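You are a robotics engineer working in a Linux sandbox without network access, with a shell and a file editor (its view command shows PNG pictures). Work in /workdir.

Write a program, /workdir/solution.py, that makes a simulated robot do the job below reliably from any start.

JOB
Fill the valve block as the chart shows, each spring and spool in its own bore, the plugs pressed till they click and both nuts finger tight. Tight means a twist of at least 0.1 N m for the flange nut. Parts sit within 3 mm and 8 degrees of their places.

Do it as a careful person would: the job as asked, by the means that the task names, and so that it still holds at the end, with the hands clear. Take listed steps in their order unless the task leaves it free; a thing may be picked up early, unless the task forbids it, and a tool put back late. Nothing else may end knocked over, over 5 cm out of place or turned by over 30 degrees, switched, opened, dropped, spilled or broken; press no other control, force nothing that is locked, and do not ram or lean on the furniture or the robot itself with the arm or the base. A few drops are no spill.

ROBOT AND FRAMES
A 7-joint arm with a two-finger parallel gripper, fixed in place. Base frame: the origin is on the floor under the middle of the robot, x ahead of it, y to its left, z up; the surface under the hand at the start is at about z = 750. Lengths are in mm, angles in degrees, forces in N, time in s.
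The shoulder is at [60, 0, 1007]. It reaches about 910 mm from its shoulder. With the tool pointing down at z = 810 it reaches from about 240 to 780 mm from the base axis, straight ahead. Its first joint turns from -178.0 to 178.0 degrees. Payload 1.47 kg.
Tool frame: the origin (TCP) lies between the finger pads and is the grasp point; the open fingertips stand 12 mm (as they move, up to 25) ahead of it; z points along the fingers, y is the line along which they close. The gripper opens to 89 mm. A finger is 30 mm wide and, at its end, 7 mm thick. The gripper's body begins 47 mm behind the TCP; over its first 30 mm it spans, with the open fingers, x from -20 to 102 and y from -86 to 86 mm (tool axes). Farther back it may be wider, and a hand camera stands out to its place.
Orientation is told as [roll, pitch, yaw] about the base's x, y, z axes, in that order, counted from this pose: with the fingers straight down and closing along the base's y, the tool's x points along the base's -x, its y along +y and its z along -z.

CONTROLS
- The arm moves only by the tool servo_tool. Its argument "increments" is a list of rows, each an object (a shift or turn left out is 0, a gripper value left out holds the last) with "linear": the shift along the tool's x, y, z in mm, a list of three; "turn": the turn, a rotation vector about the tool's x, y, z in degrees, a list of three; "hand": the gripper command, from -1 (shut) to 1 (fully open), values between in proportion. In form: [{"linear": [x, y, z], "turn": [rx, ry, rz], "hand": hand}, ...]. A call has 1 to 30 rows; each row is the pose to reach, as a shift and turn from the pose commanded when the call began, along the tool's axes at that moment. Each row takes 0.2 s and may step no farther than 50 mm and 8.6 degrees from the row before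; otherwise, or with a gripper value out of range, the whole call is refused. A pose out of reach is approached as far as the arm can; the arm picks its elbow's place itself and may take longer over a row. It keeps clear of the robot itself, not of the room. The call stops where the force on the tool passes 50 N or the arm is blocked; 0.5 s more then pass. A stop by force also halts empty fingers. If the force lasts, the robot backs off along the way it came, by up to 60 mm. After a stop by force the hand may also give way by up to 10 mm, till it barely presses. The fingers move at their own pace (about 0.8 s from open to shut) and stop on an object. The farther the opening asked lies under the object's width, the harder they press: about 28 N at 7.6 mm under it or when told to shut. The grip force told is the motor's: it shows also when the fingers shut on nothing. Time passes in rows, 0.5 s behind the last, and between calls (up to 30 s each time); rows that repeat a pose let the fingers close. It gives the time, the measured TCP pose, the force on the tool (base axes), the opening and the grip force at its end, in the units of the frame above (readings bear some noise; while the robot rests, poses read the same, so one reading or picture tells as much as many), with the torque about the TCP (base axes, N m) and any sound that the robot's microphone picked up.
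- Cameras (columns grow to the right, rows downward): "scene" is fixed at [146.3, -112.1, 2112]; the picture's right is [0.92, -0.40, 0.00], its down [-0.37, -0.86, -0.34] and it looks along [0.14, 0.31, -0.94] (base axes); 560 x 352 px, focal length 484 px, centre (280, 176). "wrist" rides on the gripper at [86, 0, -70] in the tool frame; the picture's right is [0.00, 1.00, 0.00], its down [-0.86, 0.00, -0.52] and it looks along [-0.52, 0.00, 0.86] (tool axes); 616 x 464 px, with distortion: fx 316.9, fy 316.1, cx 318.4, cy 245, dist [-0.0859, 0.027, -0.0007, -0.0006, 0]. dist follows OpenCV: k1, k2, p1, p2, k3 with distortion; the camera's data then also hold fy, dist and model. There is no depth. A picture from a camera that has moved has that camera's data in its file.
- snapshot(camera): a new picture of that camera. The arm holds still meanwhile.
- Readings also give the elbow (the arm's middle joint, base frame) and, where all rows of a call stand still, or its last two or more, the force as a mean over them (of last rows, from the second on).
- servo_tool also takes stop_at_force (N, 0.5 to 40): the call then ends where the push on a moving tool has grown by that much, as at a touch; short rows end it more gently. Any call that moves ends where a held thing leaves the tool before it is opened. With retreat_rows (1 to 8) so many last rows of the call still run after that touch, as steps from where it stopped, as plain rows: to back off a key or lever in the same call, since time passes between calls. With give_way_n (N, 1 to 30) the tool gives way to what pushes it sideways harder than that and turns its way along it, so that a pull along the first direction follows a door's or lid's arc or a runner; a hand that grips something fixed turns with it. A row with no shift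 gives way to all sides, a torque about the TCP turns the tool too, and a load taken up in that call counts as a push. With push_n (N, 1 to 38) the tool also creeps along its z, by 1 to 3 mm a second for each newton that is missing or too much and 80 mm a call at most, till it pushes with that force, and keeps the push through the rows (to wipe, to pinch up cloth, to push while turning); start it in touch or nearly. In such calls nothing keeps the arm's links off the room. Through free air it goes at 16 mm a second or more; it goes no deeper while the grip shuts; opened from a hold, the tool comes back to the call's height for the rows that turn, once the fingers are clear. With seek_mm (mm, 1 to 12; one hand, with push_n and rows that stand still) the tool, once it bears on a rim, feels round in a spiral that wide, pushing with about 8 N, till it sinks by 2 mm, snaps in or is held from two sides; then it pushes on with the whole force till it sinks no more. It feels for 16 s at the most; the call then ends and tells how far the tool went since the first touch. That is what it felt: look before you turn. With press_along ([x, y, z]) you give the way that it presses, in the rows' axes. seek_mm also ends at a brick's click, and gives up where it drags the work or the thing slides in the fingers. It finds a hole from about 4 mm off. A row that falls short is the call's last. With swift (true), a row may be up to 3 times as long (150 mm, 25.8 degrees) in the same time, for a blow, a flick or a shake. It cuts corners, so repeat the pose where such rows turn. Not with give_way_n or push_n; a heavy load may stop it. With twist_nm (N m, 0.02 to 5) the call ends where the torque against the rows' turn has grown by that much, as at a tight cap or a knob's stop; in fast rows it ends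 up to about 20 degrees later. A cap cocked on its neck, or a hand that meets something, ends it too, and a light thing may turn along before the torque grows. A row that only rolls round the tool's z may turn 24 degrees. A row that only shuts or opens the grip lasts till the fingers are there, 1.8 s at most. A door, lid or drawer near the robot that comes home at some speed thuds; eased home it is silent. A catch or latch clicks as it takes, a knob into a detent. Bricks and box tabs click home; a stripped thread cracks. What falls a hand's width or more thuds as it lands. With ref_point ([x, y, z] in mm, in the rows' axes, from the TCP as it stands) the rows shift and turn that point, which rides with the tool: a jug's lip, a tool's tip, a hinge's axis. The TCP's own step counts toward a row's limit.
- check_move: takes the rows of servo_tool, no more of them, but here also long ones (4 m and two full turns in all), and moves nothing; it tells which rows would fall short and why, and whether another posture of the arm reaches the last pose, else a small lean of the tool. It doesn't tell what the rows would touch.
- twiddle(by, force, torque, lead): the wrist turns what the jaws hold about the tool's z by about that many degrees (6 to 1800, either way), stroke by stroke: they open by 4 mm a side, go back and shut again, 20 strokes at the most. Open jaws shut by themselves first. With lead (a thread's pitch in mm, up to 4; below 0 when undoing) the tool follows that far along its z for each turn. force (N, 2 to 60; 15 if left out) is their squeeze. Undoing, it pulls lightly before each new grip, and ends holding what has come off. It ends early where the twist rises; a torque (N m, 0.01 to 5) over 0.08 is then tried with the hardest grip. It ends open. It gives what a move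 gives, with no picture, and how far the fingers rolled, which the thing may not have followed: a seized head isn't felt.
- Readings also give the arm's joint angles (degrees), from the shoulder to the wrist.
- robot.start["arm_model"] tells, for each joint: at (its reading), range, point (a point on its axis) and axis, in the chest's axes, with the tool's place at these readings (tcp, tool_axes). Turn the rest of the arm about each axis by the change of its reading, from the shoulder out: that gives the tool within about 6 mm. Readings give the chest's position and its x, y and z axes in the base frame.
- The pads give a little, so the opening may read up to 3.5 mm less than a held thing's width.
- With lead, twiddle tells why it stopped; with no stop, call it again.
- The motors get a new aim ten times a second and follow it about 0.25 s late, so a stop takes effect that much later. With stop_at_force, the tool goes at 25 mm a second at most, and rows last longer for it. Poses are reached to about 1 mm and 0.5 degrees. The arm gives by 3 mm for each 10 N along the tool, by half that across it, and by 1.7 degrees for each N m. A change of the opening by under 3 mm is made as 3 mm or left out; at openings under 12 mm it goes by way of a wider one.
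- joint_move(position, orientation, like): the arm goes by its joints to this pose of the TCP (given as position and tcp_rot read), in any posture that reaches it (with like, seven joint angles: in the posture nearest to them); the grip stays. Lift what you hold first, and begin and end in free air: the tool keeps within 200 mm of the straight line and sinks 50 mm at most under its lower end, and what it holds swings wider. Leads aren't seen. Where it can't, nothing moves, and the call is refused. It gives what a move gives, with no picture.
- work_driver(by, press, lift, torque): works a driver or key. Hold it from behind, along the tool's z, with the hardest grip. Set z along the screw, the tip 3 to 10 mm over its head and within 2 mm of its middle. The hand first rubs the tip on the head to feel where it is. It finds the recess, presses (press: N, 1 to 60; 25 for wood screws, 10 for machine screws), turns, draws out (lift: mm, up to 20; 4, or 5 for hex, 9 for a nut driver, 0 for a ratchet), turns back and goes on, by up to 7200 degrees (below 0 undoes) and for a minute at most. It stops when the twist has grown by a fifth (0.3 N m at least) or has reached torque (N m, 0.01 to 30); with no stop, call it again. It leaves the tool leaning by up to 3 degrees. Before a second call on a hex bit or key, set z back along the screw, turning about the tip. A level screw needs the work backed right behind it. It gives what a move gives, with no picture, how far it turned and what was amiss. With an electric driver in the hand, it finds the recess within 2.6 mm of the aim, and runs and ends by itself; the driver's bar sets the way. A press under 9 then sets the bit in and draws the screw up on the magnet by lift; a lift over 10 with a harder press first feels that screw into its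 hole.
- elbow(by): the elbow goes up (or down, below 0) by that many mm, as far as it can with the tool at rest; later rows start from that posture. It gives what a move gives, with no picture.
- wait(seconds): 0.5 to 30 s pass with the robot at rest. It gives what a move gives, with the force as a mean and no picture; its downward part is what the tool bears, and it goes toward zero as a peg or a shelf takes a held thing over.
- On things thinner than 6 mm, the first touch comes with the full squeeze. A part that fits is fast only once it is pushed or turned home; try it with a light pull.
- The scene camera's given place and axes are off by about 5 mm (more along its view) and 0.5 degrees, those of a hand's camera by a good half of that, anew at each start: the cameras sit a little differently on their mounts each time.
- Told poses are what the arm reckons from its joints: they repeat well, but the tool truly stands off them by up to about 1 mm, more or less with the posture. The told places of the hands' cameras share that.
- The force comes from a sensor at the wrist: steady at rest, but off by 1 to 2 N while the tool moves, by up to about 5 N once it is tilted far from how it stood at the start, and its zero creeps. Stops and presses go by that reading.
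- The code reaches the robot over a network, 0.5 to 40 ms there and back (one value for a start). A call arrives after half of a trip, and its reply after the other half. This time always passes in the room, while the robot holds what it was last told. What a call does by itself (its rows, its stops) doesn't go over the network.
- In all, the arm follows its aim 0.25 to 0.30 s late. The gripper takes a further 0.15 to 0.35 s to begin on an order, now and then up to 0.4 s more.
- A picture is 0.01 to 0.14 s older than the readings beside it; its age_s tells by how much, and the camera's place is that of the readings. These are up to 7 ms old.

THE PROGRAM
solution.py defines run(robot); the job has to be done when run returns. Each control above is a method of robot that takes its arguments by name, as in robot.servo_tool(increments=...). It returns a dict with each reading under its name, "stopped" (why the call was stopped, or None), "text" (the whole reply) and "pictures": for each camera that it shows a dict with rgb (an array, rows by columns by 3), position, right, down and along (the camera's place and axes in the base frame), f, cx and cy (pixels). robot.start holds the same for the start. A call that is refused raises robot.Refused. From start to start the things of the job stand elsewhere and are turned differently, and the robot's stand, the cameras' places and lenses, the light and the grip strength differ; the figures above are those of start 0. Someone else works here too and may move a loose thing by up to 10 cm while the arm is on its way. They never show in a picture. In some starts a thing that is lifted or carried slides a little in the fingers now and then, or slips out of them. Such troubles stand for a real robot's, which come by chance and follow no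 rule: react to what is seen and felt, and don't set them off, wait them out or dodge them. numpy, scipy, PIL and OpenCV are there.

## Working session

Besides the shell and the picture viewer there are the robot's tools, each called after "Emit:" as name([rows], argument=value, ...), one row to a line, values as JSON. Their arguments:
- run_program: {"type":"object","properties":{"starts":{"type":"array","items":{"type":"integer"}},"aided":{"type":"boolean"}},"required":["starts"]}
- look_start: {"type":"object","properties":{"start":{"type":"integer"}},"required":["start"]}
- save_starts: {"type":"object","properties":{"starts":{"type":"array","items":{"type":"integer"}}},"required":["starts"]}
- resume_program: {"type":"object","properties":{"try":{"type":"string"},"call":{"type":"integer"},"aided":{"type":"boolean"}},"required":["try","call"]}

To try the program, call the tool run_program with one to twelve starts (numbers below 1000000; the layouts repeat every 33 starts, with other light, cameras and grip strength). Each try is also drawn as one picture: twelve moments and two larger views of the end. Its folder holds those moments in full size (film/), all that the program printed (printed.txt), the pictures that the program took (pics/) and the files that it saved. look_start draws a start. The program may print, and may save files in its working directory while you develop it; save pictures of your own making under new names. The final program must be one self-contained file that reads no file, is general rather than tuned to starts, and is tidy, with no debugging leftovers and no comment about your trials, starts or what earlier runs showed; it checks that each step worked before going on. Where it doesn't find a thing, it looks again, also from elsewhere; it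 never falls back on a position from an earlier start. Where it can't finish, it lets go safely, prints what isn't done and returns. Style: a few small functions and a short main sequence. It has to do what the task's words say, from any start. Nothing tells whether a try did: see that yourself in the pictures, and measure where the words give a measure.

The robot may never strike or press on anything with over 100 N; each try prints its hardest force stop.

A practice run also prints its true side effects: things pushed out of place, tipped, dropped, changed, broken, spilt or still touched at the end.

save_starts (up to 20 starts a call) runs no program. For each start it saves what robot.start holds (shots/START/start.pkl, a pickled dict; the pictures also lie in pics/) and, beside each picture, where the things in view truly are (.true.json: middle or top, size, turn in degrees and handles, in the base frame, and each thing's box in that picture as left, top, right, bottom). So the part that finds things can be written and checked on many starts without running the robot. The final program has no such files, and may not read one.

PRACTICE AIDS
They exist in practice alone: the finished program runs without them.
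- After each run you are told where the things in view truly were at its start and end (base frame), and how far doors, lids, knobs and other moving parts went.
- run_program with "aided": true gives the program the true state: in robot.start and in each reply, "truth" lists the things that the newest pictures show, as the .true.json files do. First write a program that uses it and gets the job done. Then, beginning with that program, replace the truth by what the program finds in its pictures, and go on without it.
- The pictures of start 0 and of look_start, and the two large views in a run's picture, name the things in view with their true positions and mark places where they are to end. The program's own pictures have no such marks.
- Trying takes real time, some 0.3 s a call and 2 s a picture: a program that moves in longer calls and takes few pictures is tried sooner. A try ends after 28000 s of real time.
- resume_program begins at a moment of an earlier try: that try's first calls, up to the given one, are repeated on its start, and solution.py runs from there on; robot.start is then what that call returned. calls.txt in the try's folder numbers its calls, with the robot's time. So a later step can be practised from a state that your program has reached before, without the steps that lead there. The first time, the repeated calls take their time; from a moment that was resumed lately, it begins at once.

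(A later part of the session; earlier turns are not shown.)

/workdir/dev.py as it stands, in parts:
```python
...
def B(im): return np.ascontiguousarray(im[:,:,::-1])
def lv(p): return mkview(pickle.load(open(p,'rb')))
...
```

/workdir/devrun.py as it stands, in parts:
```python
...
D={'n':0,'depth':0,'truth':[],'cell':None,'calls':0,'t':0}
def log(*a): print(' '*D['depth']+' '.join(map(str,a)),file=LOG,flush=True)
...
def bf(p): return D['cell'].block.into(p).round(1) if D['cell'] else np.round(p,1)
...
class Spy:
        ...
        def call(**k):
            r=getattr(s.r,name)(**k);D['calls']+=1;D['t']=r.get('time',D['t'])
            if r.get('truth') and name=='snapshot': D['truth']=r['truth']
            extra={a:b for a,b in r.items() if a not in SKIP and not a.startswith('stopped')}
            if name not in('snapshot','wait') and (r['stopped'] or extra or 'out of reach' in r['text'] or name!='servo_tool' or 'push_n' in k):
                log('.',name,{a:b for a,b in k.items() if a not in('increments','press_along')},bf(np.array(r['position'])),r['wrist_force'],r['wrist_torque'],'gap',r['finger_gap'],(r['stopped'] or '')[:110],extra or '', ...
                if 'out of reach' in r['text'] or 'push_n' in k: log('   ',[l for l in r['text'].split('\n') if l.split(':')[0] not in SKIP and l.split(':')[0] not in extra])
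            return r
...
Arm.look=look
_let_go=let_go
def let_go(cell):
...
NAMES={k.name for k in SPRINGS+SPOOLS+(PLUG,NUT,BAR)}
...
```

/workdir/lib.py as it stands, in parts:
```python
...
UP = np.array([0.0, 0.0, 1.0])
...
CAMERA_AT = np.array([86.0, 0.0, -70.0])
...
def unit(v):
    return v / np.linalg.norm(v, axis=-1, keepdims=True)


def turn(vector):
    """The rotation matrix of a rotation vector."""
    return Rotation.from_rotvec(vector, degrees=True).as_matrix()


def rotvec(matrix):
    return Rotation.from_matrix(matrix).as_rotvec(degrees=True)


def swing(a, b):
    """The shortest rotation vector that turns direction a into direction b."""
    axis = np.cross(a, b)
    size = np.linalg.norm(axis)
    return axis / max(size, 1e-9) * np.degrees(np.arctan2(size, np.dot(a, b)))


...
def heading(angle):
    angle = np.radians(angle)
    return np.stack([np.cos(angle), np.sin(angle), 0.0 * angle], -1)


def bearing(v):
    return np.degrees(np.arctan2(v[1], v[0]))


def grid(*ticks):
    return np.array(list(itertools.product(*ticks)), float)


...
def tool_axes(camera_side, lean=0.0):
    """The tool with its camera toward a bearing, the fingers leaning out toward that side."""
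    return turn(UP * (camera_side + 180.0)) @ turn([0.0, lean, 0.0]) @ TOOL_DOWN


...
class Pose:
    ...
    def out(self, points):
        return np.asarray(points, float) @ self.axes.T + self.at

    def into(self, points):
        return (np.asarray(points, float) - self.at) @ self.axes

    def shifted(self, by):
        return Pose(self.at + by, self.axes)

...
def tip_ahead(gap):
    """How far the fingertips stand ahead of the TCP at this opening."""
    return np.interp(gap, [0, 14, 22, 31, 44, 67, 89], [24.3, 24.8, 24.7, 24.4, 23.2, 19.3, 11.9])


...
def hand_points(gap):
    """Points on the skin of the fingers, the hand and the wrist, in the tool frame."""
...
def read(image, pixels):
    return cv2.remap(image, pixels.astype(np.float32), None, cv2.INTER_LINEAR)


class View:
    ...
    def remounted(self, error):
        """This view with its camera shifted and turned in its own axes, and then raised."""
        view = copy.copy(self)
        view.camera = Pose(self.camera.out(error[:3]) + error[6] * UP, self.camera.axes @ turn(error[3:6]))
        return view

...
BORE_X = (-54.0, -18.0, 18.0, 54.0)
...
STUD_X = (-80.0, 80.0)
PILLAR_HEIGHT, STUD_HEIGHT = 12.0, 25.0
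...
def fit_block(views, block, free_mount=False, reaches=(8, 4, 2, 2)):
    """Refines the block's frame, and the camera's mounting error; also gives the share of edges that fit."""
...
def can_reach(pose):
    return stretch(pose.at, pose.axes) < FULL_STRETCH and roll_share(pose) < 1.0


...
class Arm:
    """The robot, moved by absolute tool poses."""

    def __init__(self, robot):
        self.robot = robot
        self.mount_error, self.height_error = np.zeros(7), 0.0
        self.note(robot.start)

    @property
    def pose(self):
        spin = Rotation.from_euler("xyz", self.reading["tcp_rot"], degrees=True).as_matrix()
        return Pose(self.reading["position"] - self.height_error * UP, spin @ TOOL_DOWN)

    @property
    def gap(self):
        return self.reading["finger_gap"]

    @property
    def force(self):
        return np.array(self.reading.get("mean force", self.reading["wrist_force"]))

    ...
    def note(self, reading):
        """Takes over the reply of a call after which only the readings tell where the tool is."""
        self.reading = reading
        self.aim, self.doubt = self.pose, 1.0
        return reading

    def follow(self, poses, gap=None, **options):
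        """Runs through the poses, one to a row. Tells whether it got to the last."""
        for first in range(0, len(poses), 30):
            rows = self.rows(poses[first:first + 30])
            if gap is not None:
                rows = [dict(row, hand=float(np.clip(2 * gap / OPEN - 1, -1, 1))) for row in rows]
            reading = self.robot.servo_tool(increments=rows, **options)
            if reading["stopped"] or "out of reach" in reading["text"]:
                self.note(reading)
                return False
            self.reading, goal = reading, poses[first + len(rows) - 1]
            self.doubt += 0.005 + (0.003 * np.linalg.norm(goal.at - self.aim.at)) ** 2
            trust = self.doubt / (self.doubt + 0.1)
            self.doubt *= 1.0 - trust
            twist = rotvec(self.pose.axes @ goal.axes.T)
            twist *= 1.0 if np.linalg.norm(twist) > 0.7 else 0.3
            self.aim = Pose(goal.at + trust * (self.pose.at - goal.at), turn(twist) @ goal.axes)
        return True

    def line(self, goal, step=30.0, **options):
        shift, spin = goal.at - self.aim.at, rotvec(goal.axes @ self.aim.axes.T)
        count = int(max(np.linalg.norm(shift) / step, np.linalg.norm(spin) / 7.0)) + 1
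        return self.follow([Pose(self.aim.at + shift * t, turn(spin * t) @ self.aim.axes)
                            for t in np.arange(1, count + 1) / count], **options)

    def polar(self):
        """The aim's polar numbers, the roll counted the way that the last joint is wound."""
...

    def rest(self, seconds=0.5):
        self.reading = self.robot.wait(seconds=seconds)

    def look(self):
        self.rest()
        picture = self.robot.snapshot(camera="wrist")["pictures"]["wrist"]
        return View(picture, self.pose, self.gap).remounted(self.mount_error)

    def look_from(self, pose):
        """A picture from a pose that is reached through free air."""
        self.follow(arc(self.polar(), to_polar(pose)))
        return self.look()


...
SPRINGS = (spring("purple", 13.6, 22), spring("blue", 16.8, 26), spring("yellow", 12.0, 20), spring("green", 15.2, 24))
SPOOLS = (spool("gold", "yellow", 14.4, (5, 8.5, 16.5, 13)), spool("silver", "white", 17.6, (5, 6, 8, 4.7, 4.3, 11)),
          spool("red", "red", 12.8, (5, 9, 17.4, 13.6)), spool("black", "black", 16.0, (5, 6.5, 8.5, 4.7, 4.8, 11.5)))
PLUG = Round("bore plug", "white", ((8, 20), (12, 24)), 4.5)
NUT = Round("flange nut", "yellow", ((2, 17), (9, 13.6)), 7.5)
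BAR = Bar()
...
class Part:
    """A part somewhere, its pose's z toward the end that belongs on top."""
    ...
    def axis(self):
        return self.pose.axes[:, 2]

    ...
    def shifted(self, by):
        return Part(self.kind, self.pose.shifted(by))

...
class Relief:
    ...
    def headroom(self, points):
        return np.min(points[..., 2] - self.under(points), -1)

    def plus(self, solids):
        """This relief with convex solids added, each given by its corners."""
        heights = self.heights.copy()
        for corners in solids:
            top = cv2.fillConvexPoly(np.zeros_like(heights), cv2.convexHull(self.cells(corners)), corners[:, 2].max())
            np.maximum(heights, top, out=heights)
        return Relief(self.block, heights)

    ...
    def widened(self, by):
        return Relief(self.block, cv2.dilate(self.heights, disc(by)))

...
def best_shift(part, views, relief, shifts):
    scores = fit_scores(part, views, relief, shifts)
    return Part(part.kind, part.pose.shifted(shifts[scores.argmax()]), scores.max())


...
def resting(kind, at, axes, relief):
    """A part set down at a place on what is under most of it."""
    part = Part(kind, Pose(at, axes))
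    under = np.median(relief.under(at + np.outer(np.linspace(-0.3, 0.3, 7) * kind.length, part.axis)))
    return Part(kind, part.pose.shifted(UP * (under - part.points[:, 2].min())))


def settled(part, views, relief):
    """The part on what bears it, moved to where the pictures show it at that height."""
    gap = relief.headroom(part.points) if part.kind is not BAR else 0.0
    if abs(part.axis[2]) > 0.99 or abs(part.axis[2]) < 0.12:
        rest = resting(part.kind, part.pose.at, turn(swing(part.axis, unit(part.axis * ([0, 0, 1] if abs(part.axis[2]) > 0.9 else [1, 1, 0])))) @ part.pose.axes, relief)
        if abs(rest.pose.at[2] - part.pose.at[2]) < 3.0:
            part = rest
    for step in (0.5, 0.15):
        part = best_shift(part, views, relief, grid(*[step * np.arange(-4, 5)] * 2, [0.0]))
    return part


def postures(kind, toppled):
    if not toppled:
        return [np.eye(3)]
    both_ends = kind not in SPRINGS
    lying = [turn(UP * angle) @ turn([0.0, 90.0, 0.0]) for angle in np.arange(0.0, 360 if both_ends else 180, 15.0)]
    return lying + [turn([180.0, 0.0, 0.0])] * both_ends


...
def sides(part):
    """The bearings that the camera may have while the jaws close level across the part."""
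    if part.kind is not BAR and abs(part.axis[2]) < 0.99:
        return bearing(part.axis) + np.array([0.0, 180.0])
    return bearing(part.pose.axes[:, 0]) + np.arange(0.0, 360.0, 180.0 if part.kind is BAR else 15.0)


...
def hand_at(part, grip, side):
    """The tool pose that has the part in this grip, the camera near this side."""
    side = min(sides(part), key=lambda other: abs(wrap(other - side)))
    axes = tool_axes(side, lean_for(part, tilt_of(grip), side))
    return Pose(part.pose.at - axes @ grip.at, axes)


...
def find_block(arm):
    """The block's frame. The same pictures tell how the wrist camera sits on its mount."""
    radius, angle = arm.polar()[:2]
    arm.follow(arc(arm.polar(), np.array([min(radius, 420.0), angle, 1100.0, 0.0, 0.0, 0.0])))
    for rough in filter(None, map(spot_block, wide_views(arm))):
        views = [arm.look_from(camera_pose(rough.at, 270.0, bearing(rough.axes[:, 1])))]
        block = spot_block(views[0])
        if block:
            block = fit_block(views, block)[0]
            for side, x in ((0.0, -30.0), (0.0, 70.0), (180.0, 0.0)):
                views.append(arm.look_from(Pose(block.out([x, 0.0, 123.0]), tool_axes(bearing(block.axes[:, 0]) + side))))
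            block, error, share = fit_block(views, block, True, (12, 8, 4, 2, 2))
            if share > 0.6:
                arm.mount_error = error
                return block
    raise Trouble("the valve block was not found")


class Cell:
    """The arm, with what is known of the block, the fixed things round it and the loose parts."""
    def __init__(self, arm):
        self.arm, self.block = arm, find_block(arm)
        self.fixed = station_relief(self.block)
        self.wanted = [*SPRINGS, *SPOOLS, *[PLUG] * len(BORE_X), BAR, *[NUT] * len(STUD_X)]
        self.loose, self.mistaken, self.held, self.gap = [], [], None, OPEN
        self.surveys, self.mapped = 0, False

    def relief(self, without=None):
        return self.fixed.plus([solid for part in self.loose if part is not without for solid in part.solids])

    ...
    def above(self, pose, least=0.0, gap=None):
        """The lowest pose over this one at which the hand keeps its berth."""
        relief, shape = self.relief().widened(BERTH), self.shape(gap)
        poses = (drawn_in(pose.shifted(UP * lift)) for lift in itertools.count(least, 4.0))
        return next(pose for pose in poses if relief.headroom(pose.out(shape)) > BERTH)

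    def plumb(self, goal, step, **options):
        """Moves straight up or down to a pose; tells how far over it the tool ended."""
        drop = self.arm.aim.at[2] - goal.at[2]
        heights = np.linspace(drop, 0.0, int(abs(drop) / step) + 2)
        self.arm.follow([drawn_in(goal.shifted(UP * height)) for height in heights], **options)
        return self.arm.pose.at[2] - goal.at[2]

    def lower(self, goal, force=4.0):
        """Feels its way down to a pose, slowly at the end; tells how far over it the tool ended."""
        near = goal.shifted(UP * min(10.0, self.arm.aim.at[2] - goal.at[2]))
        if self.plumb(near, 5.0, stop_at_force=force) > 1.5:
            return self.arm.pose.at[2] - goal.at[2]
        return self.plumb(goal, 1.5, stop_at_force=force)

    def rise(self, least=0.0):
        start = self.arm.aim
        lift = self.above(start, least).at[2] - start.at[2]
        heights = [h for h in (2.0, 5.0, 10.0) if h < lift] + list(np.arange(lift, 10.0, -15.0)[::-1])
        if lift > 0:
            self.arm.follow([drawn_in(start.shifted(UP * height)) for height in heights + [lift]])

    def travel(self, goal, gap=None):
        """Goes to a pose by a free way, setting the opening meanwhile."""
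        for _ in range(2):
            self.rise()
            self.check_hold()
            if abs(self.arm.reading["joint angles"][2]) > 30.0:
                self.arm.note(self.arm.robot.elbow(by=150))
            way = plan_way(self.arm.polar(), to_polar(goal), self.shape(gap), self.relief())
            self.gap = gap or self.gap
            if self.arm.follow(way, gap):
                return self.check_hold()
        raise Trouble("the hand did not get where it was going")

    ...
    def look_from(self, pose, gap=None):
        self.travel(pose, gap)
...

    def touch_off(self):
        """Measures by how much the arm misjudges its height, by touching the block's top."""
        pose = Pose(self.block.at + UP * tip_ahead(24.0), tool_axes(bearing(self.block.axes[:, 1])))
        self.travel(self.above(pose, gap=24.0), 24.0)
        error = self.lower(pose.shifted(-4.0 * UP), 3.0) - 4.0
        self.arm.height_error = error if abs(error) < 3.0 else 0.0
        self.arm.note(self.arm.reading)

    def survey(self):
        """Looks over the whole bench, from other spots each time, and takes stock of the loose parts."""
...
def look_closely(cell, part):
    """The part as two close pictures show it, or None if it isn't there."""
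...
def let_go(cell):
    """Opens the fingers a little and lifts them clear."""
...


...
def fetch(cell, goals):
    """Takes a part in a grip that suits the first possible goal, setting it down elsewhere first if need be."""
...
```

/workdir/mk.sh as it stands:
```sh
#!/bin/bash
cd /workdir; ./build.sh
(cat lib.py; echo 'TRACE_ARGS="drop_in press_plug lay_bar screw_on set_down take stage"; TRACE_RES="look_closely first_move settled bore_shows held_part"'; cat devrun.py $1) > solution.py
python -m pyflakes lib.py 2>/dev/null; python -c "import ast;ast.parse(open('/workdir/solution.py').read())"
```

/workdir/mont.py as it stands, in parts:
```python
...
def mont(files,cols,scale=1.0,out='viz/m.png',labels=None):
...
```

```bash
cd /workdir && cat mont.py; tail -c 2500 runs/015_start7/printed.txt; cat t10.py; python - <<'E'
from dev import *
ims=[]
for n in (17,22,27,32,42,52,57,77,82):
    v=lv(f'runs/015_start7/v{n:03d}.pkl'); ims.append(B(v.rgb)[60:400,90:540])
mont(ims,3)
E
```

```text
import cv2,sys,numpy as np
def mont(files,cols,scale=1.0,out='viz/m.png',labels=None):
    ims=[cv2.imread(f) if isinstance(f,str) else f for f in files]
    ims=[cv2.resize(i,None,fx=scale,fy=scale,interpolation=cv2.INTER_CUBIC if scale>1 else cv2.INTER_AREA) for i in ims]
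    h=max(i.shape[0] for i in ims);w=max(i.shape[1] for i in ims)
    rows=(len(ims)+cols-1)//cols
    M=np.zeros((rows*h,cols*w,3),np.uint8)
    for k,i in enumerate(ims):
        if labels: cv2.putText(i,str(labels[k]),(3,14),0,0.5,(0,255,255),1)
        M[k//cols*h:k//cols*h+i.shape[0],k%cols*w:k%cols*w+i.shape[1]]=i
    cv2.imwrite(out,M)
import pickle
def ld(f): return pickle.load(open(f,'rb'))
def bgr(f): return np.ascontiguousarray(ld(f)['pic']['rgb'][:,:,::-1])
from dev import *
import time,sys
from multiprocessing import Pool
cv2.setNumThreads(1)
def job(i):
    b,F,H=found(i);t0=time.time()
    b=Pose(np.r_[b.at[:2],832],b.axes)
    fixed=Relief(b,H);F=[f if f.kind is BAR else resting(f.kind,f.pose.at,f.pose.axes,fixed) for f in F]
    at=lambda k,x,low:Part(k,Pose(b.out([x,0,low+k.length/2]),b.axes))
    goals=[at(k,x,-6) for k,x in zip(SPRINGS+SPOOLS,BORE_X*2)]+[at(PLUG,x,-8) for x in BORE_X]+[at(BAR,0,21)]+[at(NUT,x,26) for x in STUD_X]
    o=[];seated=[]
    for g in goals:
        cands=[f for f in F if f.kind is g.kind];p=cands[0];F.remove(p)
        R=fixed.plus([s for f in F+seated for s in f.solids])
        try: plan_looks(p,R,OPEN)
        except Trouble: o.append('NOLOOK')
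        for n in range(3):
            tag=''
            ps=[p]+([Part(p.kind,p.pose.turned(UP*180))] if p.kind in SPRINGS and abs(p.axis[2])<.9 else [])
            for up in ((0,3,6,9) if p.kind in SPRINGS else (0,)):
                ms=[(plan_move(q,g.shifted(UP*up),R,g.kind is NUT),q) for q in ps]
                m,q=min(ms,key=lambda x:x[0].cost if x[0] else 1e9)
                if m: p=q;break
            if not m:
                tag='via '
                for sp in spare_places(p.kind,R):
                    m=plan_move(p,sp,R)
                    if m: break
            if not m: o.append(f'FAIL {g.kind.name} {b.into(p.pose.at).round()}');break
            t=tilt_of(m.grip)
            if m.cost>3.2 or tag: o.append(f"{tag}{g.kind.name[:8]} {'up%d '%up if up else ''}c{m.cost:.1f} l{lean_for(p,t,m.pick_side):.0f}/{lean_for(m.goal,t,m.place_side):.0f} g{m.grip.at[0]:.0f},{m.grip.at[2]-24.7:.0f}")
            if not tag: break
            p=m.goal
        if g.kind is PLUG: seated.append(g)
        if g.kind is BAR: seated.append(at(BAR,0,12))
    return f"{i} {time.time()-t0:.0f}s "+'; '.join(o)
if __name__=='__main__':
    for r in Pool(2).map(job,[int(a) for a in sys.argv[1:]] or range(33),1): print(r)
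```

View /workdir/viz/m.png

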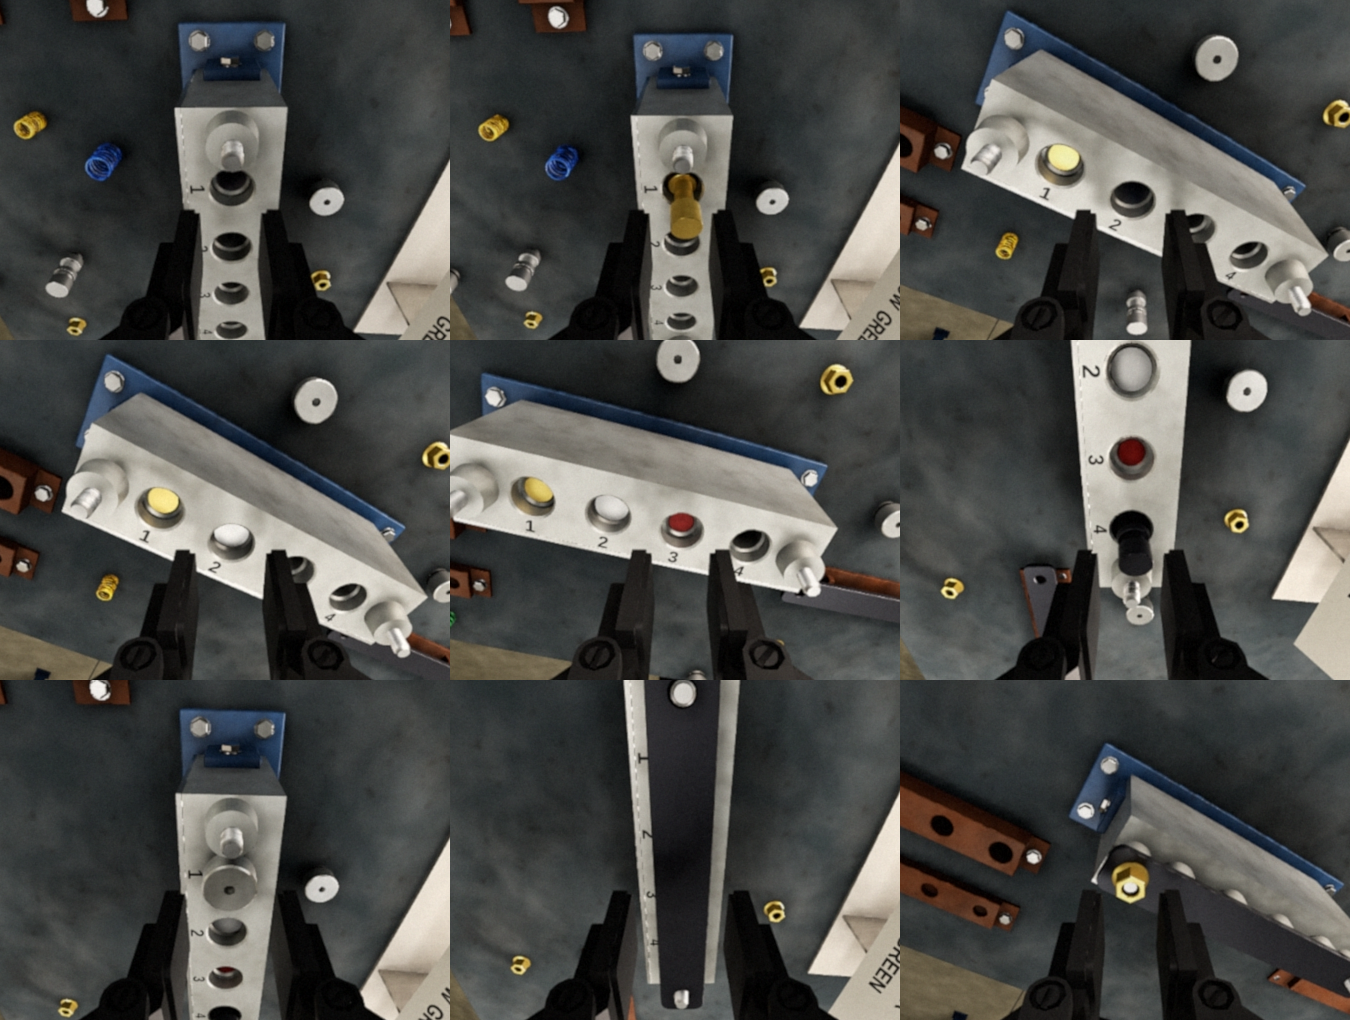

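```bash
cd /workdir && cp -r src src_015 && python - <<'E'
import re
def sub(f,a,b,n=1):
    s=open(f).read(); assert s.count(a)>=1,(f,a); open(f,'w').write(s.replace(a,b) if n==0 else s.replace(a,b,n))
f='src/c_arm.py'
sub(f,'''        self.mount_error, self.height_error = np.zeros(7), 0.0
''','''        self.mount_error, self.height_error, self.clicks = np.zeros(7), 0.0, 0
''')
sub(f,'''    @property
    def force(self):
        return np.array(self.reading.get("mean force", self.reading["wrist_force"]))

''','''    def call(self, control, **arguments):
        reading = getattr(self.robot, control)(**arguments)
        self.clicks += "snap" in str(reading.get("heard"))
        return reading

''')
sub(f,'reading = self.robot.servo_tool(increments=rows, **options)','reading = self.call("servo_tool", increments=rows, **options)')
sub(f,'''    def line(self, goal, step=30.0, **options):
        shift, spin = goal.at - self.aim.at, rotvec(goal.axes @ self.aim.axes.T)
        count = int(max(np.linalg.norm(shift) / step, np.linalg.norm(spin) / 7.0)) + 1
        return self.follow([Pose(self.aim.at + shift * t, turn(spin * t) @ self.aim.axes)
                            for t in np.arange(1, count + 1) / count], **options)

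''','')
sub(f,'''    def rest(self, seconds=0.5):
        self.reading = self.robot.wait(seconds=seconds)

    def look(self):
        self.rest()
        picture = self.robot.snapshot(camera="wrist")["pictures"]["wrist"]
''','''    def press(self, force, **options):
        """Pushes straight down on what the tool touches."""
        down = (-UP @ self.aim.axes).tolist()
        self.note(self.call("servo_tool", increments=[{}] * 15, push_n=force, press_along=down, **options))

    def look(self):
        self.reading = self.call("wait", seconds=0.5)
        picture = self.call("snapshot", camera="wrist")["pictures"]["wrist"]
''')
f='src/h_cell.py'
sub(f,'''            if abs(self.arm.reading["joint angles"][2]) > 30.0:
                self.arm.note(self.arm.robot.elbow(by=150))
''','')
sub(f,'''                arm.mount_error = error
                return block
''','''                arm.mount_error = error
                return block, [view.remounted(error) for view in views]
''')
sub(f,'''        self.arm, self.block = arm, find_block(arm)
''','''        self.arm, (self.block, self.block_views) = arm, find_block(arm)
''')
sub(f,'''    def touch_off(self):''','''    def measure_block(self):
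        """Refines the block's frame and the camera's mounting with close pictures from three sides."""
        poses = [Pose(self.block.out([x, 0.0, 60.0]), tool_axes(bearing(self.block.axes[:, 0]) + side))
                 for side, x in ((0.0, -40.0), (90.0, -36.0), (90.0, 36.0), (180.0, 40.0))]
        views = [self.look_from(self.above(pose)) for pose in poses if can_reach(pose)]
        self.block, error, _ = fit_block(self.block_views + views, self.block, True, (4, 2, 2))
        self.arm.mount_error = self.arm.mount_error + error

    def touch_off(self):''')
f='src/f_find.py'
s=open(f).read()
a=s.index('def settled');b=s.index('def postures')
s=s[:a]+'''def settled(part, views, relief):
    """The part, set on what bears it if it stands or lies flat, at the place where the pictures show it."""
    if not 0.12 < abs(part.axis[2]) < 0.99:
        true = unit(part.axis * (UP if abs(part.axis[2]) > 0.5 else 1 - UP))
        rest = resting(part.kind, part.pose.at, turn(swing(part.axis, true)) @ part.pose.axes, relief)
        part = rest if abs(rest.pose.at[2] - part.pose.at[2]) < 3.0 else part
    for step in (0.5, 0.15):
        part = best_shift(part, views, relief, grid(*[step * np.arange(-4, 5)] * 2, [0.0]))
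    return part


'''+s[b:]
open(f,'w').write(s)
E
cat > src/h_job.py <<'E'


# ---------------------------------------------------------------- the job

def place(cell, kind, x, height):
    """A part upright on the block's middle line, its lower end this far over the block's top."""
    return Part(kind, Pose(cell.block.out([x, 0.0, height + kind.length / 2]), cell.block.axes))


def bring(cell, goals):
    """Fetches a part and holds it over its goal; gives the tool's pose for that goal."""
    move = fetch(cell, goals)
    pose = hand_at(move.goal, cell.held.pose, move.place_side)
    view = cell.look_from(cell.above(pose))
    return pose


def inspect(cell, x):
    axes = tool_axes(bearing(cell.block.axes[:, 1]))
    at = cell.block.out([x, 0.0, 50.0])
    return [cell.look_from(cell.above(Pose(at - axes @ [ahead, 0.0, 0.0], axes))) for ahead in (0.0, CAMERA_AT[0])]


def drop_in(cell, kind, x):
    heights = (12.0 - kind.length, -24.0) if kind in SPOOLS else (-8.0, -4.0, 0.0, 2.0, 4.0)
    pose = bring(cell, [place(cell, kind, x, height) for height in heights])
    room = cell.relief().widened(1).headroom(pose.out(hand_points(cell.gap)))
    if cell.lower(pose.shifted(UP * (1.5 - room)), 3.0) > 2.5:
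        cell.arm.press(5, seek_mm=2)
    let_go(cell)
    inspect(cell, x)
    return True


def press_plug(cell, kind, x):
    arm = cell.arm
    pose = bring(cell, [place(cell, kind, x, -8.0)])
    clicks = arm.clicks
    if cell.lower(pose, 3.0) > 2.5:
        arm.press(10, seek_mm=2.5)
    let_go(cell)
    cell.fixed = cell.fixed.plus(place(cell, kind, x, -8.0).solids)
    inspect(cell, x)
    pose = Pose(cell.block.out([x, 0.0, 12.0 + tip_ahead(0.0)]), tool_axes(bearing(cell.block.axes[:, 1])))
    cell.travel(cell.above(pose, gap=0.5), 0.5)
    cell.lower(pose.shifted(-2.0 * UP), 3.0)
    arm.press(35)
    cell.rise()
    return True


def lay_bar(cell, kind, x):
    pose = bring(cell, [place(cell, kind, x, 21.0)])
    for shift in [0 * UP] + list(1.3 * heading(np.arange(0.0, 360.0, 60.0))):
        if cell.lower(pose.shifted(shift), 3.0) < 2.0:
            cell.lower(pose.shifted(shift - 10.0 * UP), 6.0)
            break
        cell.plumb(pose.shifted(shift + 8.0 * UP), 2.0)
    let_go(cell)
    cell.fixed = cell.fixed.plus(place(cell, kind, x, PILLAR_HEIGHT).solids)
    look_closely(cell, place(cell, kind, x, PILLAR_HEIGHT))
    return True


def screw_on(cell, kind, x):
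    pose = bring(cell, [place(cell, kind, x, STUD_HEIGHT)])
    cell.lower(pose.shifted(-4.0 * UP), 3.0)
    for _ in range(4):
        reading = cell.arm.note(cell.arm.call("twiddle", by=1080, lead=1.25, torque=0.2))
        if reading["stopped"]:
            break
    let_go(cell)
    cell.fixed = cell.fixed.plus(place(cell, kind, x, 17.0).solids)
    inspect(cell, x)
    return True


def steps():
    for x, spring, spool in zip(BORE_X, SPRINGS, SPOOLS):
        yield from ((drop_in, spring, x), (drop_in, spool, x))
    yield from ((press_plug, PLUG, x) for x in BORE_X)
    yield lay_bar, BAR, 0.0
    yield from ((screw_on, NUT, x) for x in STUD_X)


def run(robot):
    cell = Cell(Arm(robot))
    cell.survey()
    cell.measure_block()
    cell.touch_off()
    for step, kind, x in steps():
        for attempt in range(4):
            try:
                if step(cell, kind, x):
                    break
            except Trouble as trouble:
                print(trouble)
                if cell.held:
                    return
                let_go(cell)
        else:
            return
        cell.wanted.remove(kind)
    cell.rise(100.0)
E
python - <<'E'
f='/workdir/devrun.py'
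s=open(f).read()
a=s.index('_let_go=let_go');b=s.index('NAMES=')
s=s[:a]+'''_inspect=inspect
def inspect(cell,x):
    r=_inspect(cell,x)
    if D['truth']:
        log('in block:',[(t['name'][:9],bf(np.array(t['centre']))[:2].tolist(),t['foot_top_z'][0],t['tilt']) for t in D['truth'] if t['name'] in NAMES and t['centre'][2]>765 and abs(bf(np.array(t['centre']))[1])<22 and abs(bf(np.array(t['centre']))[0]-x)<20])
    return r
_mb=Cell.measure_block
def mb(c):
    o=c.block;_mb(c);log('measure',o.into(c.block.at),rotvec(o.axes.T@c.block.axes)[2].round(2),c.arm.mount_error)
Cell.measure_block=mb
'''+s[b:]
open(f,'w').write(s)
E
./mk.sh; grep -n "\.line(\|\.rest(\|\.force" lib.py
```

```text
(no output)
```

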